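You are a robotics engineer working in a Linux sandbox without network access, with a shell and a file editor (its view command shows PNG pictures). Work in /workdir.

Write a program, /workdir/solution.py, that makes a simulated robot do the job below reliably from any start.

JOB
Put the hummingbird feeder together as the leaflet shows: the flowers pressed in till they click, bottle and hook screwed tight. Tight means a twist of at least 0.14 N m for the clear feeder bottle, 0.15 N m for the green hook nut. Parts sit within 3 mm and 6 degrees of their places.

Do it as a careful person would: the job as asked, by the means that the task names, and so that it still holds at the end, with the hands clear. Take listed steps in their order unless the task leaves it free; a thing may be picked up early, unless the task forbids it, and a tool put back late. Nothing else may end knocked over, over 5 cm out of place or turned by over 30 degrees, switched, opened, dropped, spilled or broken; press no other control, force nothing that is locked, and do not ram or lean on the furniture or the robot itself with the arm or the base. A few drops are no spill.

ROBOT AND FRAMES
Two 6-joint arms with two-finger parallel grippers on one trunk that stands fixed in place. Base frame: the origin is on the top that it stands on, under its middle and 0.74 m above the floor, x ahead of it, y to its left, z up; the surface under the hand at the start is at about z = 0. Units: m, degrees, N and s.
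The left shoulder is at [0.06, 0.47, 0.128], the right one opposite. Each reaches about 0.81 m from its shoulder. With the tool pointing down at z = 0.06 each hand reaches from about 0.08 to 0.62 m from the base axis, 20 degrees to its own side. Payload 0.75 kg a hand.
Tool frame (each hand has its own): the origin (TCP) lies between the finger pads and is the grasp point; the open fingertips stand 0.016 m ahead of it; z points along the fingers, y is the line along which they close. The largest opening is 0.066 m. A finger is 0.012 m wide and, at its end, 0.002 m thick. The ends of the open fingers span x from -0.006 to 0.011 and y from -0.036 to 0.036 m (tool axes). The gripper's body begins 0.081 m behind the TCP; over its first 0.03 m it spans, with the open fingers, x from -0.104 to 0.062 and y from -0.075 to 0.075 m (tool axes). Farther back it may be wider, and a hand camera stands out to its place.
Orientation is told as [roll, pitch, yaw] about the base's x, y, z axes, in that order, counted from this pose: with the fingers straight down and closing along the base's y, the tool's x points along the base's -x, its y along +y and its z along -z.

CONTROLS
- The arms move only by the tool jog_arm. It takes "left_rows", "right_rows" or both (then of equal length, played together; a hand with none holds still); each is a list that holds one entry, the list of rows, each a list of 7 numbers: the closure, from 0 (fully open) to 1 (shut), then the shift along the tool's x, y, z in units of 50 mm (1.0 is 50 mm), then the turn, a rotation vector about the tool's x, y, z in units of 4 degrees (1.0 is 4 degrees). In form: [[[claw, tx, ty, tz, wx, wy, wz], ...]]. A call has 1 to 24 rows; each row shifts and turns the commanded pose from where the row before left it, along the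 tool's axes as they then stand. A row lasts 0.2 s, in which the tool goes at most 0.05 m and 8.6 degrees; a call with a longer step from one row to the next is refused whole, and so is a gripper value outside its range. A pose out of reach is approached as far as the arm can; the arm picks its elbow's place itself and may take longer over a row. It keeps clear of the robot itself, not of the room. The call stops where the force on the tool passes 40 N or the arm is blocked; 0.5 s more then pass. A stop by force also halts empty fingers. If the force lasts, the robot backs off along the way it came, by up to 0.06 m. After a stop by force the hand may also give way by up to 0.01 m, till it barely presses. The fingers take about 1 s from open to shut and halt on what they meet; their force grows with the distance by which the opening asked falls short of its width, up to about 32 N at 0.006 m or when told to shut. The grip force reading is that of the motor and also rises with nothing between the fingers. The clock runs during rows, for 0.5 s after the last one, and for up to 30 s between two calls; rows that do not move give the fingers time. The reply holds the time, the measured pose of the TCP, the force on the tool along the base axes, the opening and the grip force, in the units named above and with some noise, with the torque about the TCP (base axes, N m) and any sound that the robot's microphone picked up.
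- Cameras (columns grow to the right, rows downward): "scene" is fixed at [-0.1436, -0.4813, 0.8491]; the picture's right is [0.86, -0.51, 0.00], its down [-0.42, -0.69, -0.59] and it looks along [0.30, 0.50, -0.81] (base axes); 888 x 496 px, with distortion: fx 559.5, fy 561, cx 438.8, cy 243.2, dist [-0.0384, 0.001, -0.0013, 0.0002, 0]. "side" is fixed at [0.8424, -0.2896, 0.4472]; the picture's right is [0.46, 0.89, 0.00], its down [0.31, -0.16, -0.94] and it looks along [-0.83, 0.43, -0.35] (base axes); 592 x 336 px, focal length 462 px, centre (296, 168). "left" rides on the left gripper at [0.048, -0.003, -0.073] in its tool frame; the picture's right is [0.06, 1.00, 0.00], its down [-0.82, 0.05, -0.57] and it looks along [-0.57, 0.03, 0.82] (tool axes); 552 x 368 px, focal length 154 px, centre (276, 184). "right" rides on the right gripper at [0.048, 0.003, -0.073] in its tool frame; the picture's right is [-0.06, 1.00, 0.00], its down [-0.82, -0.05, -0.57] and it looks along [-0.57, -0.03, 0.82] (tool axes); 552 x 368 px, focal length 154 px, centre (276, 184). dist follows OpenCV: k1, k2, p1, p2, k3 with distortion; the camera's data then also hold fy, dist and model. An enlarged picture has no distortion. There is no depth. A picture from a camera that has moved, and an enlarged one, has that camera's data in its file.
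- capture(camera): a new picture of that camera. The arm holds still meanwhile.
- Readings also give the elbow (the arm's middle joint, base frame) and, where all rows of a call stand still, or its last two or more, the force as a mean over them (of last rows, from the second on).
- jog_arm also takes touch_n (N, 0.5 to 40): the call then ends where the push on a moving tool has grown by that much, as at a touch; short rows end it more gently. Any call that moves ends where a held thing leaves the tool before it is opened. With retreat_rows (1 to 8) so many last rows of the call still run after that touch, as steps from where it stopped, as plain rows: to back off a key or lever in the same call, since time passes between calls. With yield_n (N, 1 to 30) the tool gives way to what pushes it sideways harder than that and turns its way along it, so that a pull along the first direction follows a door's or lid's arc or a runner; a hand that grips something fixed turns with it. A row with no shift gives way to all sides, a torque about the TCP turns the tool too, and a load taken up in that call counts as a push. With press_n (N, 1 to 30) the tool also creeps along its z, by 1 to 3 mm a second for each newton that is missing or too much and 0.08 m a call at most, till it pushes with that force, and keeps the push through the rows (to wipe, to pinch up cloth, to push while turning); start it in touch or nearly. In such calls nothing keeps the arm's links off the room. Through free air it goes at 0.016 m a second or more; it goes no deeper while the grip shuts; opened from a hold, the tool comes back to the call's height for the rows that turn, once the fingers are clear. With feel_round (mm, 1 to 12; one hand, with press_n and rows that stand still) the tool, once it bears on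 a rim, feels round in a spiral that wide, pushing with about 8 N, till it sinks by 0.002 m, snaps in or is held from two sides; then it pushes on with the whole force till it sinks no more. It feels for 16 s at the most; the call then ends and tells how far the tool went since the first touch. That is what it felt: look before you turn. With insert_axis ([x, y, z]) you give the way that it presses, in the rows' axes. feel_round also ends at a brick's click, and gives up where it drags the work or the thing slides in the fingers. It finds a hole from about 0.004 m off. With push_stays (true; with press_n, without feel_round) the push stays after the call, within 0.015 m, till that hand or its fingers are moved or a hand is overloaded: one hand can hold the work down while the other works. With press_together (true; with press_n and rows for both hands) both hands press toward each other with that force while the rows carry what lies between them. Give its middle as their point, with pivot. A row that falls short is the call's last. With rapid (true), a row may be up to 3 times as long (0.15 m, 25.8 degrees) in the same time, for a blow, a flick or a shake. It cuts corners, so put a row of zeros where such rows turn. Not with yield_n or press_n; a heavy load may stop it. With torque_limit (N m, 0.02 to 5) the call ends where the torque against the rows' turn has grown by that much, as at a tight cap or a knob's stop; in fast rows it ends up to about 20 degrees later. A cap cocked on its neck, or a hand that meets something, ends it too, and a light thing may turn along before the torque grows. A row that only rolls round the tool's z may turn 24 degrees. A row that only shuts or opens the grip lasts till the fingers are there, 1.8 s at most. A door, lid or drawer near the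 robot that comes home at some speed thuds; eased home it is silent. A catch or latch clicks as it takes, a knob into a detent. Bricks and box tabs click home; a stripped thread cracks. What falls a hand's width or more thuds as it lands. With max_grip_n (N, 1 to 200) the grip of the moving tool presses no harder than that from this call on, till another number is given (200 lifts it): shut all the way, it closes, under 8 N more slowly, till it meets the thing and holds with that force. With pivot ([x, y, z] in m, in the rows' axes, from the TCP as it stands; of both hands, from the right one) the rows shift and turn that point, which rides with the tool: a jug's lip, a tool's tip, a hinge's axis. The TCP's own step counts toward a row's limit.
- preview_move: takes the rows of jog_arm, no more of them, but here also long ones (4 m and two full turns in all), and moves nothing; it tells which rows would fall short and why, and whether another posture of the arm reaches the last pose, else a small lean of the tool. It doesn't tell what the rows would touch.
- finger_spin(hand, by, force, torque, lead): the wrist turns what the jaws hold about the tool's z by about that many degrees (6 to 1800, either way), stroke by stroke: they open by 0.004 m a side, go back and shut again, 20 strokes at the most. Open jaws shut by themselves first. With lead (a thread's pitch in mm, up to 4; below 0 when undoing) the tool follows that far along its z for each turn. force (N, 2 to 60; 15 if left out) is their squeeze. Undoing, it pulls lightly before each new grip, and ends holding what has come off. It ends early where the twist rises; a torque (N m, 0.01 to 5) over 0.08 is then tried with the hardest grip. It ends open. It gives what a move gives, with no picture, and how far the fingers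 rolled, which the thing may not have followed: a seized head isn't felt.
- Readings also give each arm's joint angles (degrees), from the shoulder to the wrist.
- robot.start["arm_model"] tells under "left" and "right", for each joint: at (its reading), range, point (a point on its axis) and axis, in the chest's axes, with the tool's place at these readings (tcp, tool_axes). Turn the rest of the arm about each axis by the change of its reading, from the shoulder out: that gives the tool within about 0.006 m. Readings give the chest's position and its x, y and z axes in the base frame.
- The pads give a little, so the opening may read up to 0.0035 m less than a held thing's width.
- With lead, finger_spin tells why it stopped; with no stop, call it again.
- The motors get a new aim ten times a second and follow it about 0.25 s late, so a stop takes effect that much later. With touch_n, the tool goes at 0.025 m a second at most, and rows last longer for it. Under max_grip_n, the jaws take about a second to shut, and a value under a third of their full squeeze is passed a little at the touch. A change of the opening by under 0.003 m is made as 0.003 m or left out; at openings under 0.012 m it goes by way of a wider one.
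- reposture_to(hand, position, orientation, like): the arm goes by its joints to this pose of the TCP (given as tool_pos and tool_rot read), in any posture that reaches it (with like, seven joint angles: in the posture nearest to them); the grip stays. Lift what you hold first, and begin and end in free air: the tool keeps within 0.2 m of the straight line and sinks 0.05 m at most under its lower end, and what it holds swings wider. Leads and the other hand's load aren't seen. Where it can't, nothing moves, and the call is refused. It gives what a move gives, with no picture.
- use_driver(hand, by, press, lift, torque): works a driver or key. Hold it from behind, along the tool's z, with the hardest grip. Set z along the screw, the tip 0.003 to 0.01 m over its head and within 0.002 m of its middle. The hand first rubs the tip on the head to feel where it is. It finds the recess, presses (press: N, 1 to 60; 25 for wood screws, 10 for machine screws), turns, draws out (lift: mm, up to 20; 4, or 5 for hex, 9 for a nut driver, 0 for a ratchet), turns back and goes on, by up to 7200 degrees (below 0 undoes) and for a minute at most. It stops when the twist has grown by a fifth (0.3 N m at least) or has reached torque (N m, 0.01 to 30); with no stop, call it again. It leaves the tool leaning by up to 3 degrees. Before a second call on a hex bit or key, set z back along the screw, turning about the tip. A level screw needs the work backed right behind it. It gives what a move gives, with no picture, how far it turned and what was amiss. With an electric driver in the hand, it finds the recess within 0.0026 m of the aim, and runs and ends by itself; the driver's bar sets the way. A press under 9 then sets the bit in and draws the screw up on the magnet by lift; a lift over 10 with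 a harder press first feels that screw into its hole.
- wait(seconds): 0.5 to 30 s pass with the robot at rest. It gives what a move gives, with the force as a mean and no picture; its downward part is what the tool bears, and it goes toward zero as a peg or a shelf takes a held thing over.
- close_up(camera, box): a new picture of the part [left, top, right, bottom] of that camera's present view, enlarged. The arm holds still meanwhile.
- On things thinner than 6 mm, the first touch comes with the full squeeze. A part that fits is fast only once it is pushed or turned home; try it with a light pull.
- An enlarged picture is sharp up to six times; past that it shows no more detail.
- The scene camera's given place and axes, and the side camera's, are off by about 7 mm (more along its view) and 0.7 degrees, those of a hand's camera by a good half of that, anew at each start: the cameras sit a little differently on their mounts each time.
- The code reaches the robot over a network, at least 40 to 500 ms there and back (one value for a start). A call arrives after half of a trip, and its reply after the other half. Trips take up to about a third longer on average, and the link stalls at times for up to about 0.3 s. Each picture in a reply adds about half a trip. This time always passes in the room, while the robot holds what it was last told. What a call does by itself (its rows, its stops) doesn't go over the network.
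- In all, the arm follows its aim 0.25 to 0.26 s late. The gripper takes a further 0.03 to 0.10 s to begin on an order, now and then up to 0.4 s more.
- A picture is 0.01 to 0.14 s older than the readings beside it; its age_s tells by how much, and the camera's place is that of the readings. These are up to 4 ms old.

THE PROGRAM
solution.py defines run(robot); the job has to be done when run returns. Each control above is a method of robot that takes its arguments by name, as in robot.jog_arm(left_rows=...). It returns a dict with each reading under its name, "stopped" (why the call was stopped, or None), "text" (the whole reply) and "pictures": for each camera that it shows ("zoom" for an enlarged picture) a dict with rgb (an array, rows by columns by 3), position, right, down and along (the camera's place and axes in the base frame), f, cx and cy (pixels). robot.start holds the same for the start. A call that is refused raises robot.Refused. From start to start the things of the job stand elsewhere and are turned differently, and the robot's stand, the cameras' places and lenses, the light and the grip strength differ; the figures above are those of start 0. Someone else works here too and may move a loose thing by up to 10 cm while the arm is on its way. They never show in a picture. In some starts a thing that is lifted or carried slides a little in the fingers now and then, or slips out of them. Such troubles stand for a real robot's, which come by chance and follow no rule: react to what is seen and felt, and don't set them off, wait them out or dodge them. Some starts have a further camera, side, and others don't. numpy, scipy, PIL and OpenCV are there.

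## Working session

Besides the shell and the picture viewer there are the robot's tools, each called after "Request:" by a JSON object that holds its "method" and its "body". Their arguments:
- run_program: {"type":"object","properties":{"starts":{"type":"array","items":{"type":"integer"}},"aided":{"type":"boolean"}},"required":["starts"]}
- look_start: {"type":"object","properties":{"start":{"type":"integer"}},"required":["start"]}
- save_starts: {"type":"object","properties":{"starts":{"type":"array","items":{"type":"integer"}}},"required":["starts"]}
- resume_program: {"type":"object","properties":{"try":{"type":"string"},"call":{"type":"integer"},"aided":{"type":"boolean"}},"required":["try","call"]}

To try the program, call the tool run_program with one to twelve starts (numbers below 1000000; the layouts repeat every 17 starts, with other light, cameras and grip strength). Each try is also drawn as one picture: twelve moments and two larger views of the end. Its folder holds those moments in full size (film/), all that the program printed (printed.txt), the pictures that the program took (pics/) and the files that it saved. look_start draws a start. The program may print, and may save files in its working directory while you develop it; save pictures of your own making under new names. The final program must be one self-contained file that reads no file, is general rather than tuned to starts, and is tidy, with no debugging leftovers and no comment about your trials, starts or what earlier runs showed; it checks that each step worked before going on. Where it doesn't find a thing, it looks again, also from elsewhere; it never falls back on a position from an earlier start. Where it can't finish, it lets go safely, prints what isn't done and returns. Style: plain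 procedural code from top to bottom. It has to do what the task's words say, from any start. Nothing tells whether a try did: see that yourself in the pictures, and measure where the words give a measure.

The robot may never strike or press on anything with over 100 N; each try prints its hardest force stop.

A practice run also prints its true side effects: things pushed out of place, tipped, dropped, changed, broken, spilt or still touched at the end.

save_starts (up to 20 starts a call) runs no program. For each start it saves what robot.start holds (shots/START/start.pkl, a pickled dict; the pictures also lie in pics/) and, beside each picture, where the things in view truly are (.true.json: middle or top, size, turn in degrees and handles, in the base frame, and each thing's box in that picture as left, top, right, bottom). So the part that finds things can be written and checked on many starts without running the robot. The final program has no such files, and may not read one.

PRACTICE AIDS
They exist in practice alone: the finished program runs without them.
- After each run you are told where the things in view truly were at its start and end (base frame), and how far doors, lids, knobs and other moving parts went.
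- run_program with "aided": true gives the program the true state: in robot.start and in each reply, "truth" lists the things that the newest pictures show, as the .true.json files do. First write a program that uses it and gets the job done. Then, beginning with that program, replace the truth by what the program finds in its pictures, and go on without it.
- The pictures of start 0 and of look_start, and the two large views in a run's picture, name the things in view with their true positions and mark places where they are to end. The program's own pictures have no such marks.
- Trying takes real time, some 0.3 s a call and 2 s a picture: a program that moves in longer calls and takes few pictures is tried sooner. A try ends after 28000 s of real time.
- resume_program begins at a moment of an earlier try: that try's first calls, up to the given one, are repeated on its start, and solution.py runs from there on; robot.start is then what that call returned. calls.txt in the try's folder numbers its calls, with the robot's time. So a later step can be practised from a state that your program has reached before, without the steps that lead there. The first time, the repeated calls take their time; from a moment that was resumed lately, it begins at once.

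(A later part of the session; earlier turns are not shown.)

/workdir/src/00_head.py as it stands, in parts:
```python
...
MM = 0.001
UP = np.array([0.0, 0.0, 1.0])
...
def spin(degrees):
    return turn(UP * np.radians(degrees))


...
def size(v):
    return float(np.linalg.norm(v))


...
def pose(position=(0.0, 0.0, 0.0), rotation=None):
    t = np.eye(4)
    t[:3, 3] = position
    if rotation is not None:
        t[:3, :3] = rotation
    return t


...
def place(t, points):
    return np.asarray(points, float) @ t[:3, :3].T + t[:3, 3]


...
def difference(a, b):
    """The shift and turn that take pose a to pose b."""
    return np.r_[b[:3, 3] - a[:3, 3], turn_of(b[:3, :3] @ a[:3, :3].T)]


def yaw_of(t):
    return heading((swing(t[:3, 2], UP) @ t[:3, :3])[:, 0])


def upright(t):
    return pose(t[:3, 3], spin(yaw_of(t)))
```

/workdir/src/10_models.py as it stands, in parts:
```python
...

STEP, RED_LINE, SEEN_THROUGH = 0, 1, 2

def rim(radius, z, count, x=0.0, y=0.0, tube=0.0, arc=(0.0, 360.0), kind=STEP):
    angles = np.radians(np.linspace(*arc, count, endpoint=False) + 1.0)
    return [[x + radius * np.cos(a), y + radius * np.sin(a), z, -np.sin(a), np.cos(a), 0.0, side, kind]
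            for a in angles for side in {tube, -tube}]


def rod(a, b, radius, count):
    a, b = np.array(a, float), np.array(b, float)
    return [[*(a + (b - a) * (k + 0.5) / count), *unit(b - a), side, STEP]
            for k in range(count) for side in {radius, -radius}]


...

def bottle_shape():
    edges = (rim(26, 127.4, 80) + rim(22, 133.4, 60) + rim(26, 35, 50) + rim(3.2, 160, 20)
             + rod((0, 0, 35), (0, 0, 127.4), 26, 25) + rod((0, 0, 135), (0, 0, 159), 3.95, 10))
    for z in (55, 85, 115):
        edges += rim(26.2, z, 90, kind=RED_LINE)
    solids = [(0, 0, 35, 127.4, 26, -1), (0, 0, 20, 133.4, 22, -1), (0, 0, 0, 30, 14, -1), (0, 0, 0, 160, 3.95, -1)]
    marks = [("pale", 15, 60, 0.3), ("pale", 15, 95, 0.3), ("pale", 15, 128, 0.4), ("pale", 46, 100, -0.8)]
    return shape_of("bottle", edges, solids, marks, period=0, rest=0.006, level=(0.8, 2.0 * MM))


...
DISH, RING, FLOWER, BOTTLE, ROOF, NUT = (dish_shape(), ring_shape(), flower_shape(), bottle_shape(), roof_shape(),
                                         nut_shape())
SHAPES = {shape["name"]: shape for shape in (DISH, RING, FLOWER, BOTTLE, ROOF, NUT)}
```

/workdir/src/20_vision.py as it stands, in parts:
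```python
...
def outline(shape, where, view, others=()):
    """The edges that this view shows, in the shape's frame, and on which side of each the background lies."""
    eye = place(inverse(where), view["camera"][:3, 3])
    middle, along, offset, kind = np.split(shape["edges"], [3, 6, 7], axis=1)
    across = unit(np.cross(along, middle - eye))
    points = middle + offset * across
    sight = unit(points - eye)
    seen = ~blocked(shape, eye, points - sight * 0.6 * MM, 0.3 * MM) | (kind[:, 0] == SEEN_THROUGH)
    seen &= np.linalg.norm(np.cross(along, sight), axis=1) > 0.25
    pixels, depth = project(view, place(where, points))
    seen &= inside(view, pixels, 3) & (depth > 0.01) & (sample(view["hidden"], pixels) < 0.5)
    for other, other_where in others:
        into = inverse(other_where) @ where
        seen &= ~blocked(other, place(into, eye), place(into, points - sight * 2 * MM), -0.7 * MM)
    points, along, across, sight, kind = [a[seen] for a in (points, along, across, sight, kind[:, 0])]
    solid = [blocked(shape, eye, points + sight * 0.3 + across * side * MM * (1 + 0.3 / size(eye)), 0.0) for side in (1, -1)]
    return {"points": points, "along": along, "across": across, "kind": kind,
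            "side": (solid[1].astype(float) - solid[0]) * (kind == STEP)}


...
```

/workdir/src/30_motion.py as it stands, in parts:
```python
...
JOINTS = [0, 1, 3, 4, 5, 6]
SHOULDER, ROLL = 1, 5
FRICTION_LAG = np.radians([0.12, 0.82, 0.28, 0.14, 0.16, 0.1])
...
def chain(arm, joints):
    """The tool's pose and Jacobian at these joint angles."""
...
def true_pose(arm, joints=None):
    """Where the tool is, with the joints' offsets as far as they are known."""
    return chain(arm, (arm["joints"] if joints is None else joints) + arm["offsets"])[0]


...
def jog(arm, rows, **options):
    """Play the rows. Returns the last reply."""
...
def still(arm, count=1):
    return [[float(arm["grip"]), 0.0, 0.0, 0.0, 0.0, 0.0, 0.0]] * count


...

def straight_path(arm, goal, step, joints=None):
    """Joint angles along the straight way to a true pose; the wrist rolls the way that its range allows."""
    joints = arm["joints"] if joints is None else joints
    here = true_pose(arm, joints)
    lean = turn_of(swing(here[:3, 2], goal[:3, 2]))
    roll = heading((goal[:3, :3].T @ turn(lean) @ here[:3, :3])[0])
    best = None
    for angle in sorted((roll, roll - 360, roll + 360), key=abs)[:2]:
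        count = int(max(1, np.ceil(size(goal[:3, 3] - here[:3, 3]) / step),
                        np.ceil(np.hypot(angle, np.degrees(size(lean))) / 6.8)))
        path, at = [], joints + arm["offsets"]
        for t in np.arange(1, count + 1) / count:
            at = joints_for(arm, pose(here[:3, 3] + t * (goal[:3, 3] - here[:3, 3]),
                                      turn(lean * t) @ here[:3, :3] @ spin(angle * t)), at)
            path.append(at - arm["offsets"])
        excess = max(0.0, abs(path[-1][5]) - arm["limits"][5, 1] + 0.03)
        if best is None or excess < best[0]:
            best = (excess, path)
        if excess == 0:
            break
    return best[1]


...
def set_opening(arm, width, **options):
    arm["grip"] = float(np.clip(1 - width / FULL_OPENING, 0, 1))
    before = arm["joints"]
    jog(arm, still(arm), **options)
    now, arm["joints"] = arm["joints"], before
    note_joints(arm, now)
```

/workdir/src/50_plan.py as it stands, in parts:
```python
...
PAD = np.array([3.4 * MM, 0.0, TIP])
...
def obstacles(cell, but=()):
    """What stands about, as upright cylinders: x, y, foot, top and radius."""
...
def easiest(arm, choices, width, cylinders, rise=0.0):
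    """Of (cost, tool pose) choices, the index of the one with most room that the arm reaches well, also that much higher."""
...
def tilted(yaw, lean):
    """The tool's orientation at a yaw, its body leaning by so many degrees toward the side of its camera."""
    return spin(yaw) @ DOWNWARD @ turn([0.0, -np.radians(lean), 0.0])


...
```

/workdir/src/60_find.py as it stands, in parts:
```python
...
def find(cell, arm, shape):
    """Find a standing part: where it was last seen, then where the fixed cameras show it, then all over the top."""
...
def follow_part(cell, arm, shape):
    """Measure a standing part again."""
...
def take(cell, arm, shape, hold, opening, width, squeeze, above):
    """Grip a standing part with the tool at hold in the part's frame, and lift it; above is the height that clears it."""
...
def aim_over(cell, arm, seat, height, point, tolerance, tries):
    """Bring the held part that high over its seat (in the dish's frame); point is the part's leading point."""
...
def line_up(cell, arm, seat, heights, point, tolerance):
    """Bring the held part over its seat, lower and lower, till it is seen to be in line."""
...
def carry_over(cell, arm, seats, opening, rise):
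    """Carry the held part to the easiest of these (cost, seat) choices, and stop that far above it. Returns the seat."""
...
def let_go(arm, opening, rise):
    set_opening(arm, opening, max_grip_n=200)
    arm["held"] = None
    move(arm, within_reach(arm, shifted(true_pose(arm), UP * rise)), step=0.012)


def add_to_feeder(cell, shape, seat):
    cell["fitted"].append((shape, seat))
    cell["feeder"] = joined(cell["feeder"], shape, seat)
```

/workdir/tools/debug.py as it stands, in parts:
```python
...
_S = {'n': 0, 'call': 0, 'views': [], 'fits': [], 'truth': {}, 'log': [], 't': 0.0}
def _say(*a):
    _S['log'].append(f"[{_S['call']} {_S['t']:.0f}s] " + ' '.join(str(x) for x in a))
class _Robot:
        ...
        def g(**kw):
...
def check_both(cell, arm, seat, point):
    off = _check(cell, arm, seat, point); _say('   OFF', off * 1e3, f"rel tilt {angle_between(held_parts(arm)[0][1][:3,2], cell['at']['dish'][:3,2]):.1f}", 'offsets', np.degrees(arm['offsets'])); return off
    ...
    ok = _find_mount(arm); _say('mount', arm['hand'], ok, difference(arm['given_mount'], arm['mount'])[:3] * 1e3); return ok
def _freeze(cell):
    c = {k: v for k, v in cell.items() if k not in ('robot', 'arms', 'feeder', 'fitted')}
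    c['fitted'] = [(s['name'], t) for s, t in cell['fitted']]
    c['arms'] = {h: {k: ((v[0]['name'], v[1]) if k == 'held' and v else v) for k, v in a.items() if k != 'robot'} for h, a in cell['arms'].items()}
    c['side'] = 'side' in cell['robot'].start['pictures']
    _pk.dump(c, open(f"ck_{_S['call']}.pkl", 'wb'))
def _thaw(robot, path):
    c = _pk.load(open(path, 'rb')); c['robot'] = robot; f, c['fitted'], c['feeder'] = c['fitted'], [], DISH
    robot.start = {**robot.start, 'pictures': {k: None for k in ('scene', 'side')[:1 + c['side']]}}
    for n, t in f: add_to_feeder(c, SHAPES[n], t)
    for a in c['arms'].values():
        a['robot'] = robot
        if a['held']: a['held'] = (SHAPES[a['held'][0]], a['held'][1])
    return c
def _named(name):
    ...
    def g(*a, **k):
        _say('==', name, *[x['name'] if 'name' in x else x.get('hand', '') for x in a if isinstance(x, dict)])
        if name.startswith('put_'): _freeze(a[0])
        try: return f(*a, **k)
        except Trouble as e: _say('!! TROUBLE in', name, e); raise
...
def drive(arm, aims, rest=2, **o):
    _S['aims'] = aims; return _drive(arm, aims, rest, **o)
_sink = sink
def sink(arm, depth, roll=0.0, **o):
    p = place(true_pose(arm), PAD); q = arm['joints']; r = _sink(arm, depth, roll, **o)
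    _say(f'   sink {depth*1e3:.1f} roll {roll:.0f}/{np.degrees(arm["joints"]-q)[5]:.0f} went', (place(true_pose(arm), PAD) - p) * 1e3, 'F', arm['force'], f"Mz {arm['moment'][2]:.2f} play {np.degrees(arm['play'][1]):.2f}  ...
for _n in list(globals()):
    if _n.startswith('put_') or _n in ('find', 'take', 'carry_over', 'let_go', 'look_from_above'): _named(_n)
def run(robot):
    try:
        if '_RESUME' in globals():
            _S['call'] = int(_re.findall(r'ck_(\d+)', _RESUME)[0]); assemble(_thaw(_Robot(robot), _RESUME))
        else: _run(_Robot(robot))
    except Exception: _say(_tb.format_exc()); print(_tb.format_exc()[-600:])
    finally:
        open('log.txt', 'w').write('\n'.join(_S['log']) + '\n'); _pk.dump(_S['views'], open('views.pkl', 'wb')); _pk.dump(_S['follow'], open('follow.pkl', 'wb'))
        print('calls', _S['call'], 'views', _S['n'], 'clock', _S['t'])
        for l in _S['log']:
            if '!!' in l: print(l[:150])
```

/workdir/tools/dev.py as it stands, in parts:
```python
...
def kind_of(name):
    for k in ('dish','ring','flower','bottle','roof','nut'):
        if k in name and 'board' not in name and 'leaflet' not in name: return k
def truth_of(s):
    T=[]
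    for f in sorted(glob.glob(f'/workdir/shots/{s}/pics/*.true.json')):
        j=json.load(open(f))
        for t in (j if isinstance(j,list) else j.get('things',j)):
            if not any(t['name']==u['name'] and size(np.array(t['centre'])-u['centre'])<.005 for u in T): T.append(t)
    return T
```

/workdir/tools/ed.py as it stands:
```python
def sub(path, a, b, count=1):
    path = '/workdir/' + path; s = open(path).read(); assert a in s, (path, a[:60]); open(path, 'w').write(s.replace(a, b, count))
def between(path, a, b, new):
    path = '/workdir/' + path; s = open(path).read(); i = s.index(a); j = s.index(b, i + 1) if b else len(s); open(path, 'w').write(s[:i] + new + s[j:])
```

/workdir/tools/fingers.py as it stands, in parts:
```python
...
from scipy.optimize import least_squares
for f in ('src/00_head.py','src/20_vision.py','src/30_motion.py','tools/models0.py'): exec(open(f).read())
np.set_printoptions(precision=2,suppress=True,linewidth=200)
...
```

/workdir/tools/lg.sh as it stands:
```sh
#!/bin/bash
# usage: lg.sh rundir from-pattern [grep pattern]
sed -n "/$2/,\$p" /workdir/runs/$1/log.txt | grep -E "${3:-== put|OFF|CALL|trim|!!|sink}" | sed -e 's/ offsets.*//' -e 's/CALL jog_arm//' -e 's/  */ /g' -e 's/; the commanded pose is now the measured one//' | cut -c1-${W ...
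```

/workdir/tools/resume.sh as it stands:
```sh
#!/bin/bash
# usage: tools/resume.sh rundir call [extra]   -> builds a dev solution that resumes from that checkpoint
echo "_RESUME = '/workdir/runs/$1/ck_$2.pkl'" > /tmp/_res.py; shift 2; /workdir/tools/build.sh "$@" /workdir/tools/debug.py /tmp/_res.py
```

View /workdir/start0/pics/000_scene.png

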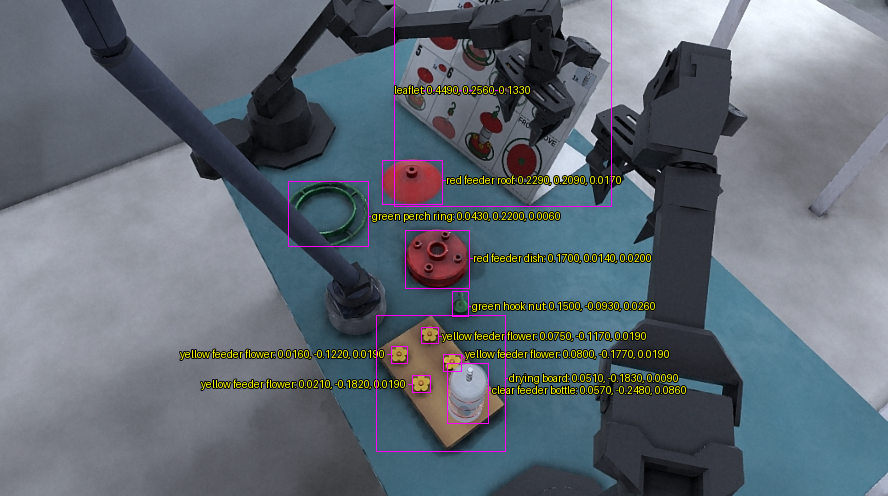

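```bash
cd /workdir; W=170 tools/lg.sh 012_start0 'carry_over' 'OFF|sink|stopped: [^N]' | head -70; tail -5 runs/012_start0/calls.txt | cut -c1-300
```

```text
[316 488s] OFF [ 2.1 -1.8 29.2] rel tilt 1.2
[319 492s] OFF [-0.5 -0.6 23.7] rel tilt 0.7
[323 498s] OFF [ 0.2 0.2 16.4] rel tilt 0.3
[324 502s] sink 6.0 roll 0/0 went [-0.1 -0. -4.5] F [-0.2 -1. -0.1] Mz -0.01 play 1.24 w 49.7
[325 502s] OFF [ 0.3 -0.2 11.7] rel tilt 0.3
[326 504s] sink 4.0 roll 0/0 went [-0.3 0.3 -0.1] F [ 0. -0.4 0.3] Mz 0.00 play 1.14 w 49.7
[327 504s] OFF [-0.1 -0.2 11.1] rel tilt 0.4
[328 507s] sink 5.0 roll 0/0 went [-0.6 0.4 -2.5] F [-0. -1.7 -0.4] Mz 0.04 play 1.01 w 49.7
[329 507s] OFF [-0.6 -0.8 8.7] rel tilt 0.6
[330 509s] sink 6.0 roll 0/0 went [-0. 0.3 -2.7] F [0.4 0. 0.9] Mz 0.02 play 1.14 w 49.7
[331 509s] OFF [-0.1 -0.8 6.1] rel tilt 0.8
[332 512s] sink 7.0 roll 45/44 went [-0.9 -0.7 -3.2] F [-0. -1.8 3.9] Mz 0.01 play 0.95 w 49.4
[333 515s] sink 7.0 roll 45/45 went [-2.2 1.9 -1.9] F [ 0.2 -1.6 9.6] Mz 0.03 play 1.27 w 49.4
[334 515s] OFF [-0.4 0.3 2.1] rel tilt 0.4
[335 519s] sink 7.0 roll 45/45 went [-0.3 2.4 -0.7] F [-0.3 -4.5 10.9] Mz 0.06 play 1.46 w 49.4
[336 521s] sink 7.0 roll 45/45 went [ 0.3 2.7 -0.3] F [-1.1 -6.3 12.1] Mz 0.02 play 1.41 w 49.4
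[337 521s] OFF [-0.2 0.4 1.4] rel tilt 0.3
[338 521s] OFF [-0.3 0.1 1.3] rel tilt 0.3
[339 525s] sink 0.1 roll 0/0 went [0. 0.1 0.1] F [-0.6 -3. 7.9] Mz 0.02 play 0.89 w 49.4
[344 538s] OFF [0.1 0.3 1.3] rel tilt 0.5
[345 542s] sink 7.0 roll 45/45 went [ 1.1 0.1 -0.7] F [-0.6 -0.2 9.9] Mz 0.04 play 1.38 w 50.2
[346 544s] sink 7.0 roll 45/45 went [ 0.5 -1.3 -0.5] F [ 0.4 -1.1 11.2] Mz 0.02 play 1.41 w 50.2
[347 544s] OFF [ 0.3 -0.2 0.1] rel tilt 0.7
[348 548s] sink 7.0 roll 45/45 went [-0.6 -0.4 -0.4] F [ 0.8 0.4 12.7] Mz 0.03 play 1.37 w 50.2
[349 550s] sink 7.0 roll 45/45 went [-0.2 -0.3 -0.8] F [ 1.4 0.1 14.4] Mz 0.03 play 1.55 w 50.2
[350 550s] OFF [-0.2 -0.2 -0.3] rel tilt 0.5
[351 554s] sink 7.0 roll 45/45 went [-0.1 0.8 -0.6] F [ 1. -2. 15.2] Mz 0.05 play 1.48 w 50.2
[352 557s] sink 7.0 roll 45/45 went [-0.2 2. -0.5] F [ 0. -5.1 15.7] Mz 0.03 play 1.57 w 50.2
[353 557s] OFF [-0.5 0.1 -1.2] rel tilt 0.8
[354 560s] sink 7.0 roll 45/45 went [ 0.3 1.4 -0.6] F [-1.1 -6.9 16. ] Mz 0.00 play 1.69 w 50.2
[355 560s] OFF [-0.2 0.5 -1.1] rel tilt 0.5
[356 563s] sink 0.1 roll 0/0 went [-0.1 0.2 -0.1] F [-0. -1. 14.7] Mz 0.05 play 0.89 w 50.2
[361 577s] OFF [ 0.3 0.3 -1.2] rel tilt 0.7
[362 580s] sink 7.0 roll 45/45 went [-0.6 0. -0.9] F [-1.1 -4. 12.2] Mz 0.04 play 1.34 w 50.2
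[363 583s] sink 7.0 roll 45/45 went [-0.5 -1.1 -0.2] F [-0. -1.5 14.7] Mz 0.05 play 1.37 w 50.4
[364 583s] OFF [ 0.5 -0.6 -2.2] rel tilt 1.1
[365 586s] sink 7.0 roll 45/45 went [-1.2 -0.5 -0.1] F [ 0.3 0.8 17.6] Mz 0.03 play 1.53 w 50.2
[366 589s] sink 7.0 roll 45/45 went [-0.3 0.4 0.4] F [-0.1 -3. 16.1] Mz 0.05 play 1.54 w 50.2
[367 589s] OFF [-0.1 -0.9 -2.7] rel tilt 1.8
[368 592s] sink 7.0 roll 45/45 went [ 0.9 1.4 -0. ] F [-0.3 -4. 17.1] Mz 0.10 play 1.59 w 50.2
[369 596s] sink 7.0 roll 45/44 went [-16.6 5.8 0. ] F [-3.8 -1.4 15.5] Mz 0.19 play 1.53 w 50.2
[370 596s] OFF [-0.6 -0.2 -3.2] rel tilt 1.0
[371 602s] sink 7.0 roll 45/45 went [ 8. 0.4 -2.6] F [-0.9 2.7 16.8] Mz 0.21 play 1.39 w 49.9
[372 602s] OFF [-0.4 -0.1 -3.7] rel tilt 0.8
[373 606s] sink 0.1 roll 0/0 went [-0.1 -0.6 -0. ] F [-1.2 0.9 14.5] Mz 0.14 play 1.06 w 49.9
[378 620s] OFF [ 0. 5. -7.] rel tilt 0.8
[379 623s] {'torque_limit': 0.2} stopped: stopped in row 3 (right hand): the torque grew by the amount asked F [-0.1, -0.9, -1.7] M [0.08, -0.04, 0.02] w 0.0502 | stopped
[379 623s] sink 7.0 roll 45/2 went [-0.9 -1.3 0.4] F [-0.1 -0.9 -1.7] Mz 0.02 play 0.00 w 50.2
 off = _check(cell, arm, seat, point); _say(' OFF', off * 1e3, f"rel tilt {angle_between(held_parts(arm)[0][1][:3,2], cell['at']['dish'][:3,2]):.1f}", 'offsets', np.degre
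376 617.7 s jog_arm
377 619.7 s jog_arm
378 620.2 s close_up
379 623.0 s jog_arm
380 623.5 s close_up
```

```bash
cd /workdir
python3 - <<'E'
exec(open('/workdir/tools/ed.py').read())
between('src/10_models.py','def bottle_shape','    marks = [("pale", 15, 60','''def bottle_shape():
    edges = (rim(26, 124.2, 80) + rim(22, 130.2, 60) + rim(26, 33.6, 50) + rim(3.0, 160, 20)
             + rod((0, 0, 35), (0, 0, 122), 26, 25) + rod((0, 0, 142), (0, 0, 158), 3.92, 10))
    for z in (54.9, 84.0, 113.4):
        edges += rim(26.15, z, 90, kind=RED_LINE)
    solids = [(0, 0, 33.6, 124.2, 26, -1), (0, 0, 22, 130.2, 22, -1), (0, 0, 0, 30, 14, -1), (0, 0, 0, 160, 3.92, -1)]
''')
sub('src/10_models.py','STEP, RED_LINE, SEEN_THROUGH = 0, 1, 2','STEP, RED_LINE = 0, 1')
sub('src/20_vision.py',' | (kind[:, 0] == SEEN_THROUGH)','')
sub('src/30_motion.py','SHOULDER, ROLL = 1, 5','SHOULDER, ELBOW, ROLL = 1, 2, 5\nELBOW_STIFFNESS = 200.0')
between('src/30_motion.py','def sink(','def straight_path','''def lower_shoulder(arm, depth, elbow=0.0):
    """Aim that far below the hand's place by the shoulder, and move the elbow's aim by that angle."""
    first = arm["joints"] + arm["play"]
    last = first + elbow * np.eye(6)[ELBOW]
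    step = -depth / chain(arm, arm["joints"] + arm["offsets"])[1][2, SHOULDER]
    if depth:
        last[SHOULDER] = arm["joints"][SHOULDER] + step + np.sign(step) * FRICTION_LAG[SHOULDER]
    return drive(arm, np.linspace(first, last, int(np.degrees(np.abs(last - first).max()) / 0.3) + 2)[1:])


def sink(arm, depth):
    """Feel downward by the shoulder alone, which keeps the hand from straying sideways."""
    lower_shoulder(arm, depth)
    most = np.where(np.arange(6) == SHOULDER, np.inf, FRICTION_LAG)
    arm["play"] = np.clip(arm["play"], -most, most)


def bear_down(arm, stance, force, tries=5):
    """Press straight down on what the hand holds: the elbow gives the force, the shoulder keeps the elbow at its stance."""
    for _ in range(tries):
        lever = chain(arm, arm["joints"] + arm["offsets"])[1][2, ELBOW]
        lacking, bent = np.clip(force - arm["force"][2], -40, 10), (arm["joints"] - stance)[ELBOW]
        if abs(lacking) < 2.5 and abs(bent * lever) < 1.5 * MM:
            break
        depth = -bent * lever + lacking * 0.1 * MM
        lower_shoulder(arm, depth * (abs(depth) > 0.5 * MM), -lacking * lever / ELBOW_STIFFNESS - bent)


def roll_sense(arm):
    """The sign of the wrist's roll that turns the tool clockwise, seen from above."""
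    return -np.sign(chain(arm, arm["joints"])[1][5, ROLL])


def roll_room(arm):
    """By how many degrees the wrist can still roll clockwise."""
    return np.degrees(arm["limits"][ROLL, 1] - roll_sense(arm) * arm["joints"][ROLL]) - 5


def roll(arm, degrees, pace, **options):
    """Roll the wrist clockwise, by pace degrees a row at the most."""
    count = int(np.ceil(abs(degrees) / pace))
    before, turned = arm["joints"], np.radians(degrees) * roll_sense(arm) * np.eye(6)[ROLL]
    reply = jog(arm, [still(arm)[0][:6] + [degrees / count / 4]] * count + still(arm, 2), **options)
    arm["play"] = (arm["play"] + before + turned - arm["joints"]) * (not reply["stopped"])
    return reply


''')
E
python3 - <<'E'
exec(open('/workdir/tools/ed.py').read())
between('tools/debug.py','def _freeze','def _thaw','''def _freeze(cell, name=None, args=()):
    c = {k: v for k, v in cell.items() if k not in ('robot', 'arms', 'feeder', 'fitted')}
    c['fitted'] = [(s['name'], t) for s, t in cell['fitted']]
    c['arms'] = {h: {k: ((v[0]['name'], v[1]) if k == 'held' and v else v) for k, v in a.items() if k != 'robot'} for h, a in cell['arms'].items()}
    c['side'] = 'side' in cell['robot'].start['pictures']
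    c['_entry'] = (name, [('arm', x['hand']) if isinstance(x, dict) and 'hand' in x else ('shape', x['name']) if isinstance(x, dict) else ('v', x) for x in args])
    _pk.dump(c, open(f"ck_{_S['call']}.pkl", 'wb'))
''')
sub('tools/debug.py',"if name.startswith('put_'): _freeze(a[0])","if name.startswith('put_'): _freeze(a[0])\n        elif name in ('screw_down',): _freeze(a[0], name, a[1:])")
between('tools/debug.py','_sink = sink','for _n in list','''_lower, _roll = lower_shoulder, roll
def _report(what, arm, p, q):
    _say(f'   sink {what} went', (place(true_pose(arm), PAD) - p) * 1e3, 'dq', ' '.join(f'{x:.2f}' for x in np.degrees(arm['joints'] - q)), 'F', arm['force'], f"Mz {arm['moment'][2]:.2f} play {np.degrees(arm['play'][1]):.2f} {np.degrees(arm['play'][2]):.2f} {np.degrees(arm['play'][5]):.1f} w {arm['width']*1e3:.1f}")
def lower_shoulder(arm, depth, elbow=0.0):
    p = place(true_pose(arm), PAD); q = arm['joints']; r = _lower(arm, depth, elbow); _report(f'{depth*1e3:.1f} e{np.degrees(elbow):.2f}', arm, p, q); return r
def roll(arm, degrees, pace, **o):
    p = place(true_pose(arm), (0, 0, 0)); q = arm['joints']; r = _roll(arm, degrees, pace, **o); _report(f'ROLL {degrees:.0f} {"STOP" if r["stopped"] else ""}', arm, p + place(true_pose(arm), PAD) - true_pose(arm)[:3, 3], q); return r
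''')
sub('tools/debug.py',"'look_from_above')","'look_from_above', 'screw_down')")
sub('tools/debug.py',"assemble(_thaw(_Robot(robot), _RESUME))","""cell = _thaw(_Robot(robot), _RESUME); name, args = cell.pop('_entry', (None, ()))
            if name: globals()[name](cell, *[cell['arms'][x] if k == 'arm' else SHAPES[x] if k == 'shape' else x for k, x in args])
            assemble(cell)""")
E
cat > /tmp/x5.py <<'E'

def screw_down(cell, arm, seat):
    done = False
    for stroke in range(5):
        stance = arm["joints"]
        while roll_room(arm) > 10 and not done:
            bear_down(arm, stance, 18)
            done = bool(roll(arm, min(roll_room(arm), 120), 6, torque_limit=0.1)["stopped"])
        check_both(cell, arm, seat, (0, 0, 0))
        if done and roll_room(arm) > 60:
            bear_down(arm, stance, 26)
            for k in range(10):
                roll(arm, 5, 1.5)
                if k % 3 == 2: check_both(cell, arm, seat, (0, 0, 0)); _say("   sink dish yaw", yaw_of(cell["at"]["dish"]))
            roll(arm, -15, 3)
            bear_down(arm, stance, 0)
            break
        bear_down(arm, stance, 0)
        p = true_pose(arm)
        set_opening(arm, 0.066)
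        roll(arm, roll_room(arm) - 335, 16)
        _say("   sink regrip moved", difference(p, true_pose(arm))[:3] * 1e3)
        set_opening(arm, 0.0, max_grip_n=200)
        check_both(cell, arm, seat, (0, 0, 0))
    let_go(arm, 0.066, 0.08)
    add_to_feeder(cell, BOTTLE, seat)
    follow_part(cell, arm, cell["feeder"])
    put_roof(cell)

def put_bottle(cell, arm):
    bottle = upright(find(cell, arm, BOTTLE))
    holds = [pose(UP * 0.105, tilted(a, 0)) for a in range(0, 360, 15)]
    hold = holds[easiest(arm, [(0.0, bottle @ hold) for hold in holds], 0.066, obstacles(cell, ("bottle",)), 0.07)]
    take(cell, arm, BOTTLE, hold, 0.066, 0.051, 200, 0.07)
    seat = carry_over(cell, arm, [(0.0, pose(UP * 0.0275, spin(a))) for a in range(0, 360, 15)], 0.066, 0.04)
    check_both(cell, arm, seat, (0, 0, 0))
    aim_over(cell, arm, seat, 0.025, (0, 0, 0), MM, 1)
    check_both(cell, arm, seat, (0, 0, 0))
    off = line_up(cell, arm, seat, [0.016], (0, 0, 0), 0.7 * MM)
    sink(arm, 8 * MM); off = check_both(cell, arm, seat, (0, 0, 0))
    sink(arm, off[2] - 3 * MM); off = check_both(cell, arm, seat, (0, 0, 0))
    screw_down(cell, arm, seat)
def put_roof(cell): raise SystemExit
def assemble(cell):
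    put_bottle(cell, cell["arms"]["right"])
E
sed -i 's/    except Exception: _say/    except SystemExit: pass\n    except Exception: _say/' tools/debug.py
tools/resume.sh 011_start0 285 /tmp/x5.py
```

```text
built 1335
```

Request:
{"method": "resume_program", "body": {"try": "011_start0", "call": 285, "aided": true}}

```text
start 0: the program ran to its end; ended at 706 s after 136 calls; force stops 0; side effects: none; picture: runs/013_start0/film.png
truly, at the start (base frame, m): red feeder dish middle [0.17, 0.014, 0.02], turned -99.0 degrees; green perch ring middle [0.043, 0.22, 0.006], turned -77.0 degrees; red feeder roof middle [0.229, 0.209, 0.017], turned -92.0 degrees; yellow feeder flower middle [0.016, -0.122, 0.019], turned -85.0 degrees; yellow feeder flower middle [0.021, -0.182, 0.019], turned -85.0 degrees; yellow feeder flower middle [0.075, -0.117, 0.019], turned -85.0 degrees; yellow feeder flower middle [0.08, -0.177, 0.019], turned -85.0 degrees; clear feeder bottle middle [0.057, -0.248, 0.086], turned -85.0 degrees; green hook nut middle [0.15, -0.093, 0.026], turned -113.0 degrees; leaflet middle [0.449, 0.256, 0.133], turned -80.0 degrees; drying board middle [0.051, -0.183, 0.009], turned -85.0 degrees
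truly, at the end (base frame, m): red feeder dish middle [0.165, 0.013, 0.02], turned -126.0 degrees; green perch ring middle [0.164, 0.012, 0.012], turned -125.0 degrees; red feeder roof middle [0.229, 0.209, 0.017], turned -92.0 degrees; yellow feeder flower middle [0.203, 0.018, 0.036], turned -138.0 degrees; yellow feeder flower middle [0.159, 0.05, 0.036], turned -109.0 degrees; yellow feeder flower middle [0.171, -0.027, 0.036], turned -122.0 degrees; yellow feeder flower middle [0.126, 0.006, 0.036], turned -138.0 degrees; clear feeder bottle middle [0.165, 0.013, 0.108], turned -120.0 degrees; green hook nut middle [0.15, -0.093, 0.026], turned -113.0 degrees; drying board middle [0.053, -0.186, 0.009], turned -84.0 degrees; leaflet middle [0.449, 0.256, 0.133], turned -80.0 degrees
calls 421 views 24 clock 704.6
```

```bash
cd /workdir; W=190 tools/lg.sh 013_start0 'carry_over' 'OFF|sink|heard|crack' | cut -d']' -f2- | sed 's/ sink//' | head -90; ls runs/013_start0
```

```text
 OFF [ 2.3 -0.9 30.9] rel tilt 1.5
 OFF [-0.1 0.8 25. ] rel tilt 0.4
 OFF [-0.2 0.8 17.1] rel tilt 0.4
 OFF [-0.3 1.8 17.8] rel tilt 0.9
 OFF [ 0.5 2.6 17. ] rel tilt 1.0
 OFF [-0.3 0.1 17. ] rel tilt 0.6
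 8.0 e0.00 went [ 0.3 0.5 -7.2] dq -0.03 0.92 -0.12 0.01 0.01 -0.06 F [-0.9 -2.4 -0.9] Mz 0.01 play 0.83 -0.16 -0.0 w 50.2
 OFF [-0.7 -0.5 9.9] rel tilt 0.2
 6.9 e0.00 went [ 0.3 0.3 -4.1] dq 0.05 0.64 -0.27 -0.17 0.21 -0.00 F [-0.8 -3. 2.1] Mz 0.00 play 0.98 -0.01 -0.1 w 50.2
 OFF [-0.3 -0.5 5.7] rel tilt 0.5
 1.0 e0.86 went [ 0.1 0. -0.1] dq -0.01 0.02 -0.01 -0.02 0.01 0.04 F [ 1.5 4.7 10.3] Mz -0.05 play 0.92 0.67 -0.1 w 50.2
 0.7 e0.67 went [ 0. -1.6 -0.2] dq -0.08 -0.01 0.06 0.09 0.35 -0.11 F [1.2 2.2 8.1] Mz -0.05 play 0.91 1.29 0.0 w 50.2
 1.2 e0.80 went [-0.2 -1.5 0.2] dq -0.02 -0.52 0.82 0.00 -0.50 0.02 F [ 2.6 7.3 15.1] Mz -0.07 play 1.48 1.27 -0.0 w 50.2
 4.8 e-0.62 went [ 0.2 -0.7 -0.2] dq -0.03 0.12 -0.16 -0.01 0.35 0.05 F [ 0.5 -1.3 8.8] Mz -0.06 play 1.26 0.82 -0.1 w 50.2
 4.6 e0.08 went [ 0. -0.1 -0. ] dq -0.00 -0.02 0.04 -0.00 -0.01 -0.00 F [ 0.5 -0.9 10.4] Mz -0.01 play 1.38 0.87 -0.1 w 50.2
 ROLL 120 went [-0.4 -0.4 -1. ] dq 0.03 0.09 0.04 0.03 0.07 119.52 F [ 1.3 2.4 12.2] Mz 0.04 play 1.28 0.83 0.4 w 50.2
 4.6 e-0.28 went [ 0. -0. -0.1] dq 0.04 0.04 -0.04 -0.09 0.05 0.04 F [ 0.5 -1.2 10.4] Mz 0.04 play 1.32 0.59 0.4 w 50.2
 4.5 e-0.09 went [0.1 0.1 0. ] dq -0.01 0.03 -0.04 0.00 0.02 -0.01 F [ 0.2 -1.9 10.1] Mz 0.03 play 1.33 0.54 0.4 w 50.2
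 4.4 e-0.02 went [-0. -0. -0.1] dq -0.02 0.08 -0.11 0.05 0.13 0.07 F [ 0.3 -1.7 8.8] Mz 0.00 play 1.26 0.64 0.3 w 50.2
 3.9 e0.21 went [ 0.1 0. -0.1] dq -0.01 0.01 0.01 0.00 -0.02 -0.01 F [ 0.7 1.1 10.9] Mz 0.00 play 1.28 0.83 0.3 w 50.2
 3.8 e0.02 went [-0.1 -0. -0. ] dq 0.01 -0.00 0.01 -0.00 -0.00 0.01 F [ 0.4 1.2 11.5] Mz 0.00 play 1.27 0.84 0.3 w 50.2
 ROLL 52 went [-0.1 -0. -0.1] dq 0.03 0.07 -0.10 -0.05 0.12 51.99 F [ 0.7 0. 10.6] Mz 0.05 play 1.19 0.95 0.3 w 50.2
 OFF [-0. 0.5 4.1] rel tilt 0.2
 0.7 e-1.23 went [-0.2 0.9 0.1] dq 0.10 0.05 -0.09 -0.12 -0.13 0.17 F [-0.6 -2.5 2.9] Mz 0.00 play 0.85 -0.20 0.1 w 50.2
 1.0 e-0.49 went [-0.1 2. 0. ] dq -0.00 0.27 -0.45 0.14 -0.01 -0.12 F [-0.8 -3.4 1.3] Mz 0.04 play 0.67 -0.24 0.2 w 50.2
 ROLL -335 went [ 0.2 0.5 -0.5] dq 0.09 0.25 -0.30 -0.25 0.21 -334.85 F [-0.5 -2. -0. ] Mz -0.03 play 0.48 0.02 -0.1 w 66.0
 regrip moved [ 0.5 1.6 -0.7]
 OFF [0.2 0.5 4.2] rel tilt 0.3
 1.0 e0.85 went [-0.3 -0.2 0. ] dq 0.10 -0.15 0.25 -0.15 -0.20 0.12 F [ 0.2 -0.5 10.1] Mz -0.02 play 1.09 0.89 -0.1 w 50.4
 2.1 e0.43 went [ 0. -0.3 -0. ] dq 0.00 -0.14 0.24 -0.03 -0.19 0.02 F [ 0.1 1.5 11.8] Mz 0.04 play 1.20 1.08 -0.1 w 50.4
 3.2 e0.05 went [-0.1 -0.1 -0. ] dq 0.01 -0.03 0.04 -0.00 -0.02 0.01 F [ 0.3 0.1 10.7] Mz 0.00 play 1.21 1.08 -0.1 w 50.4
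 3.5 e0.10 went [ 0. -0.1 -0. ] dq -0.00 -0.02 0.04 -0.00 -0.01 -0.00 F [ 0.5 1.3 12. ] Mz 0.03 play 1.25 1.15 -0.1 w 50.4
 3.5 e-0.05 went [-0.1 -0. -0. ] dq 0.01 -0.00 0.01 -0.00 -0.00 0.01 F [ 0.2 0.9 12.3] Mz 0.06 play 1.24 1.09 -0.1 w 50.4
 ROLL 120 went [ 0.4 -3.6 -1.2] dq -0.15 -0.10 0.41 0.07 0.56 119.50 F [ 0.5 -0.8 11.5] Mz 0.02 play 1.34 0.68 0.4 w 50.4
 5.7 e-0.43 went [-0. 0.1 0. ] dq 0.00 0.02 -0.04 0.00 0.01 0.00 F [-0.3 -3.6 10.1] Mz 0.01 play 1.47 0.29 0.4 w 50.4
 5.7 e-0.27 went [0.1 0.4 0. ] dq -0.00 0.20 -0.34 0.00 0.27 -0.02 F [-0.8 -6.8 9.2] Mz 0.04 play 1.28 0.35 0.4 w 50.4
 4.0 e0.14 went [-0.3 0.4 0.1] dq 0.04 0.07 -0.14 0.00 0.07 0.04 F [-0.6 -5.5 8.9] Mz 0.03 play 1.22 0.63 0.4 w 50.4
 3.3 e0.30 went [ 0. 0.1 -0. ] dq 0.00 -0.09 0.15 -0.00 -0.20 0.01 F [ 0.3 -0.9 14.5] Mz -0.01 play 1.30 0.78 0.4 w 50.4
 3.5 e-0.32 went [-0. 0.2 0. ] dq 0.00 0.04 -0.07 0.00 0.03 0.00 F [-0.6 -4.1 9.2] Mz 0.00 play 1.19 0.53 0.4 w 50.4
 ROLL 120 went [-3.9 1.9 -1.1] dq 0.36 0.07 0.09 0.34 -0.45 119.91 F [-0.5 -0.6 6.4] Mz 0.06 play 1.12 0.44 0.4 w 50.4
 4.3 e0.22 went [0.1 0. 0. ] dq -0.01 0.00 -0.01 0.00 0.00 -0.01 F [-0.6 -1.7 8.8] Mz 0.05 play 1.31 0.67 0.5 w 50.4
 4.2 e0.16 went [-0. 0.1 0. ] dq 0.00 0.02 -0.04 0.00 0.01 0.00 F [-0.8 -2. 9.5] Mz 0.02 play 1.28 0.87 0.5 w 50.4
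 3.9 e0.13 went [ 0. 0. -0.1] dq 0.00 0.01 0.01 -0.00 -0.01 0.10 F [ 0. 1.6 12.8] Mz 0.05 play 1.27 0.99 0.4 w 50.4
 3.6 e-0.15 went [ 0.1 0. -0. ] dq -0.02 -0.07 0.12 0.03 -0.14 -0.02 F [-1.2 -1.7 10.2] Mz 0.03 play 1.31 0.72 0.4 w 50.4
 4.5 e-0.05 went [0. 0. 0.] dq 0.00 0.00 0.00 0.00 0.00 0.00 F [-0.7 -2. 9.5] Mz 0.06 play 1.34 0.67 0.4 w 50.4
 ROLL 95 went [ 2.7 -0.7 -1. ] dq -0.30 0.11 0.01 -0.08 0.04 95.01 F [ 0.6 2.2 12.9] Mz 0.04 play 1.23 0.66 0.6 w 50.4
 OFF [-0.1 0.4 1.5] rel tilt 0.4
 0.9 e-1.51 went [-0.2 2.3 0.1] dq 0.12 0.39 -0.66 -0.10 0.14 0.39 F [-1.1 -5. 2. ] Mz 0.02 play 0.53 -0.19 0.2 w 50.4
 ROLL -335 went [-0.7 -0.8 -1.6] dq 0.00 0.12 0.11 0.15 0.14 -335.28 F [-0.2 -1.6 0.1] Mz -0.01 play 0.43 -0.32 -0.1 w 66.0
 regrip moved [ 0.8 1.2 -1.6]
 OFF [0.2 0.5 1.4] rel tilt 0.4
 1.0 e0.85 went [ 0.1 -0.2 -0.2] dq 0.05 -0.14 0.26 -0.15 -0.23 0.05 F [ 0.5 1.4 10. ] Mz 0.00 play 1.07 0.53 0.1 w 50.2
 2.2 e0.42 went [-0.1 -0.3 -0. ] dq 0.00 -0.07 0.12 -0.00 -0.05 0.01 F [ 0.8 3.5 13. ] Mz 0.04 play 1.14 0.83 0.0 w 50.2
 2.5 e0.05 went [ 0. -0.1 -0. ] dq -0.00 -0.02 0.04 -0.00 -0.01 -0.00 F [ 0.8 3.4 12.5] Mz 0.03 play 1.13 0.83 0.0 w 50.2
 2.7 e0.05 went [-0.1 -0.1 -0. ] dq 0.01 -0.03 0.04 -0.00 -0.02 0.01 F [ 0.8 3.1 12.5] Mz -0.01 play 1.16 0.84 0.0 w 50.2
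 3.0 e0.00 went [-0.3 -0.2 -0. ] dq 0.03 -0.06 0.09 -0.00 -0.04 0.03 F [ 0.7 2.9 12.4] Mz -0.01 play 1.22 0.75 0.0 w 50.2
 ROLL 120 went [ 1.1 -3.7 -0.8] dq -0.22 -0.12 0.36 0.03 0.60 119.65 F [ 0.7 -0.6 12. ] Mz 0.06 play 1.34 0.39 0.4 w 50.2
 5.3 e-0.41 went [0.1 0.1 0. ] dq -0.01 0.03 -0.04 0.00 0.02 -0.01 F [-0.4 -3.6 9.7] Mz 0.02 play 1.42 0.02 0.4 w 50.2
 5.3 e-0.18 went [-0. 0.8 -0.1] dq 0.02 0.18 -0.28 0.00 0.10 0.01 F [-0.8 -5.3 9.8] Mz 0.05 play 1.26 0.12 0.4 w 50.2
 3.9 e0.09 went [-0. 0.2 0. ] dq -0.02 -0.01 0.01 0.07 -0.08 -0.03 F [-0. -1.5 12.6] Mz 0.07 play 1.28 0.20 0.4 w 50.2
 3.7 e-0.15 went [ 0. 0.1 -0. ] dq 0.03 -0.03 0.06 -0.07 -0.09 0.04 F [-0.1 -1.9 9.8] Mz 0.03 play 1.28 -0.01 0.3 w 50.2
 4.3 e0.02 went [-0. 0.1 0. ] dq 0.00 0.02 -0.04 0.00 0.01 0.00 F [ 0.1 -2.2 9.5] Mz 0.04 play 1.30 0.04 0.3 w 50.2
 ROLL 120 STOP went [-7.4 2.4 -0.5] dq 0.70 0.17 -0.20 0.51 -0.05 86.25 F [ 0.5 -0.3 0.3] Mz -0.02 play 0.00 0.00 0.0 w 50.2
 OFF [-0.3 -0.5 -0.1] rel tilt 0.5
 3.5 e0.37 went [ 0.1 0.4 -0.2] dq -0.05 0.12 -0.16 0.13 0.08 -0.14 F [-0.2 -3.6 7.2] Mz 0.01 play 1.11 0.49 0.1 w 50.2
 2.6 e0.53 went [-0. -0.1 -0.1] dq -0.03 0.04 -0.05 0.07 0.08 -0.04 F [ 0.4 0.7 12.6] Mz 0.01 play 1.09 1.06 0.1 w 50.2
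 2.4 e0.58 went [-0.1 -0.4 -0.2] dq -0.00 -0.20 0.37 0.01 -0.31 0.01 F [ 1.2 2.9 15.1] Mz 0.03 play 1.30 1.27 0.1 w 50.2
 4.3 e0.21 went [ 0.2 -0.1 0.1] dq -0.02 -0.02 0.01 0.00 0.01 -0.03 F [ 1.6 3.5 15.2] Mz 0.03 play 1.34 1.47 0.2 w 50.2
 4.3 e0.20 went [-0.2 -0.6 -0.1] dq 0.01 -0.24 0.43 0.01 -0.32 0.12 F [ 1.2 4.8 15.8] Mz -0.01 play 1.57 1.25 0.0 w 50.2
 ROLL 5 went [-0.1 -0.6 -0.1] dq 0.01 0.02 -0.02 -0.03 0.20 3.71 F [ 1.1 1.2 15.4] Mz 0.18 play 1.54 1.27 1.3 w 50.2
 ROLL 5 went [-3.5 -0.3 0.3] dq 0.38 -0.04 0.00 0.05 0.25 5.26 F [-0.8 -1.2 15. ] Mz 0.15 play 1.58 1.27 1.1 w 50.2
 ROLL 5 went [-1.8 -0.3 -0.1] dq 0.13 -0.14 0.25 0.17 -0.11 4.41 F [-0.8 0.1 16.3] Mz 0.20 play 1.72 1.03 1.7 w 50.2
 OFF [-0.5 -0.4 -0.2] rel tilt 0.4
 dish yaw -21.956591298695308
 ROLL 5 went [-1.1 0.1 0.1] dq 0.16 0.04 -0.08 -0.08 0.12 4.86 F [-0.9 1.9 16.6] Mz 0.20 play 1.68 1.03 1.7 w 50.2
 ROLL 5 went [-1. 0.4 -0.2] dq 0.10 0.01 0.02 0.05 -0.09 4.79 F [-1.7 0.2 15.1] Mz 0.34 play 1.68 1.00 1.9 w 50.2
 ROLL 5 went [-2.3 0.1 0. ] dq 0.24 0.01 -0.02 0.07 0.08 4.92 F [-2.6 0.4 14.8] Mz 0.22 play 1.67 1.02 1.9 w 50.2
 OFF [-0.5 -0.3 -0.1] rel tilt 0.3
 dish yaw -29.310281149391685
 ROLL 5 went [-0.2 0. 0.2] dq 0.01 0.01 -0.05 0.03 0.06 4.52 F [-1.5 1. 15. ] Mz 0.27 play 1.64 1.04 2.2 w 50.2
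 ROLL 5 went [-0.1 0.1 -0. ] dq 0.03 -0.02 0.03 -0.03 -0.06 5.12 F [-1.9 1.9 15.1] Mz 0.25 play 1.66 1.01 2.1 w 50.2
 ROLL 5 went [ 0. 0. -0.1] dq -0.01 -0.03 0.07 0.04 -0.08 4.88 F [-1.4 2.1 16.4] Mz 0.27 play 1.69 0.94 2.2 w 50.2
 OFF [-0.5 -0.2 -0.2] rel tilt 0.3
 dish yaw -41.894581282909364
 ROLL 5 went [ 0.2 -0.3 -0. ] dq -0.02 -0.05 0.09 -0.03 -0.03 5.09 F [-1.2 1.2 15.4] Mz 0.31 play 1.66 0.85 2.0 w 50.2
 ROLL -15 went [ 8.2 -1.4 -0. ] dq -0.90 -0.04 0.07 -0.16 -0.07 -11.36 F [-0.4 1.2 16.6] Mz -0.26 play 1.70 0.78 -1.7 w 50.2
 5.6 e-2.80 went [2. 5.2 0.2] dq -0.07 1.23 -2.09 -0.11 0.82 -1.90 F [-1.1 -5.5 -0.1] Mz 0.02 play 0.24 0.07 0.2 w 50.2
 -3.5 e0.69 went [-0.1 0.2 0.1] dq 0.04 -0.06 0.08 -0.07 -0.14 0.05 F [0.9 5.7 0.9] Mz -0.02 play -1.17 0.68 0.2 w 50.2
 -3.2 e0.53 went [-0.1 -1.7 -0.1] dq -0.02 -0.38 0.66 -0.00 -0.28 -0.01 F [1.1 6.1 2.9] Mz -0.03 play -0.81 0.54 0.2 w 50.2
 -0.0 e-0.30 went [-0.2 -0.9 0.2] dq 0.03 -0.04 0.03 -0.05 0.21 0.03 F [-0.2 -0.6 -2.7] Mz 0.03 play -0.77 0.22 0.1 w 50.2
calls.txt
ck_285.pkl
ck_338.pkl
ck_421.pkl
film
film.png
follow.pkl
log.txt
pics
printed.txt
solution.py
views.pkl
```

```bash
cd /workdir
cat > /tmp/l.py <<'E'
exec(open('/workdir/tools/dev.py').read())
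for s in range(17):
    T=truth_of(s); g={}
    for t in T: g.setdefault(kind_of(t['name']) or t['name'],[]).append(t)
    c=lambda k: np.array(g[k][0]['centre'][:2]) if k in g else np.array([9,9.])
    S={'L':np.array([.06,.47]),'R':np.array([.06,-.47])}
    d=c('dish'); b=g['drying board'][0]; yaw=[v for k,v in b.items() if 'turn' in k or 'yaw' in k][0]
    loc=spin(-yaw)[:2,:2]@(d-c('drying board')); sz=np.array(b['size'][:2])
    gap=size(np.maximum(np.abs(loc)-sz/2,0))
    print(s,'dish',d*1e3,' '.join(f'{k}{size(d-v):.3f}' for k,v in S.items()),'nut',c('nut')*1e3,' '.join(f'{k}{size(c("nut")-v):.3f}' for k,v in S.items()),f'd-nut {size(d-c("nut")):.3f} d-board {gap:.3f} d-roof {size(d-c("roof")):.3f}')
print(b)
E
python3 /tmp/l.py
```

```text
0 dish [170.  14.] L0.469 R0.496 nut [150. -93.] L0.570 R0.388 d-nut 0.109 d-board 0.122 d-roof 0.204
1 dish [168. -68.] L0.549 R0.416 nut [ 271. -210.] L0.712 R0.335 d-nut 0.175 d-board 0.099 d-roof 0.227
2 dish [147.  49.] L0.430 R0.526 nut [133. -66.] L0.541 R0.411 d-nut 0.116 d-board 0.212 d-roof 0.251
3 dish [161.  43.] L0.439 R0.523 nut [ 196. -111.] L0.597 R0.384 d-nut 0.158 d-board 0.186 d-roof 0.233
4 dish [154.  58.] L0.423 R0.536 nut [  74. -107.] L0.577 R0.363 d-nut 0.183 d-board 0.211 d-roof 0.187
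5 dish [154.   9.] L0.470 R0.488 nut [287. -27.] L0.546 R0.498 d-nut 0.138 d-board 0.181 d-roof 0.246
6 dish [148. 104.] L0.376 R0.581 nut [ 66. 219.] L0.251 R0.689 d-nut 0.141 d-board 0.100 d-roof 0.259
7 dish [145.  16.] L0.462 R0.493 nut [207. -96.] L0.585 R0.402 d-nut 0.128 d-board 0.121 d-roof 0.278
8 dish [152.  39.] L0.441 R0.517 nut [270. -80.] L0.589 R0.443 d-nut 0.168 d-board 0.143 d-roof 0.219
9 dish [142.  41.] L0.437 R0.518 nut [ 220. -141.] L0.632 R0.366 d-nut 0.198 d-board 0.119 d-roof 0.198
10 dish [154.  29.] L0.451 R0.508 nut [182. -76.] L0.559 R0.412 d-nut 0.109 d-board 0.121 d-roof 0.207
11 dish [182.   1.] L0.485 R0.487 nut [ 275. -144.] L0.651 R0.391 d-nut 0.172 d-board 0.107 d-roof 0.193
12 dish [137.  58.] L0.419 R0.534 nut [270. -91.] L0.599 R0.433 d-nut 0.200 d-board 0.152 d-roof 0.217
13 dish [166.   7.] L0.475 R0.489 nut [213. -95.] L0.585 R0.405 d-nut 0.112 d-board 0.181 d-roof 0.239
14 dish [138.  33.] L0.444 R0.509 nut [281.   0.] L0.519 R0.519 d-nut 0.147 d-board 0.181 d-roof 0.265
15 dish [142.  49.] L0.429 R0.525 nut [ 247. -156.] L0.653 R0.365 d-nut 0.230 d-board 0.183 d-roof 0.182
16 dish [175.  52.] L0.434 R0.535 nut [ 201. -174.] L0.659 R0.328 d-nut 0.227 d-board 0.156 d-roof 0.198
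{'name': 'drying board', 'centre': [0.054, -0.185, 0.009], 'size': [0.19, 0.11, 0.018], 'yaw': -87.0, 'tilt': 0, 'foot_top_z': [0.0, 0.018]}
```

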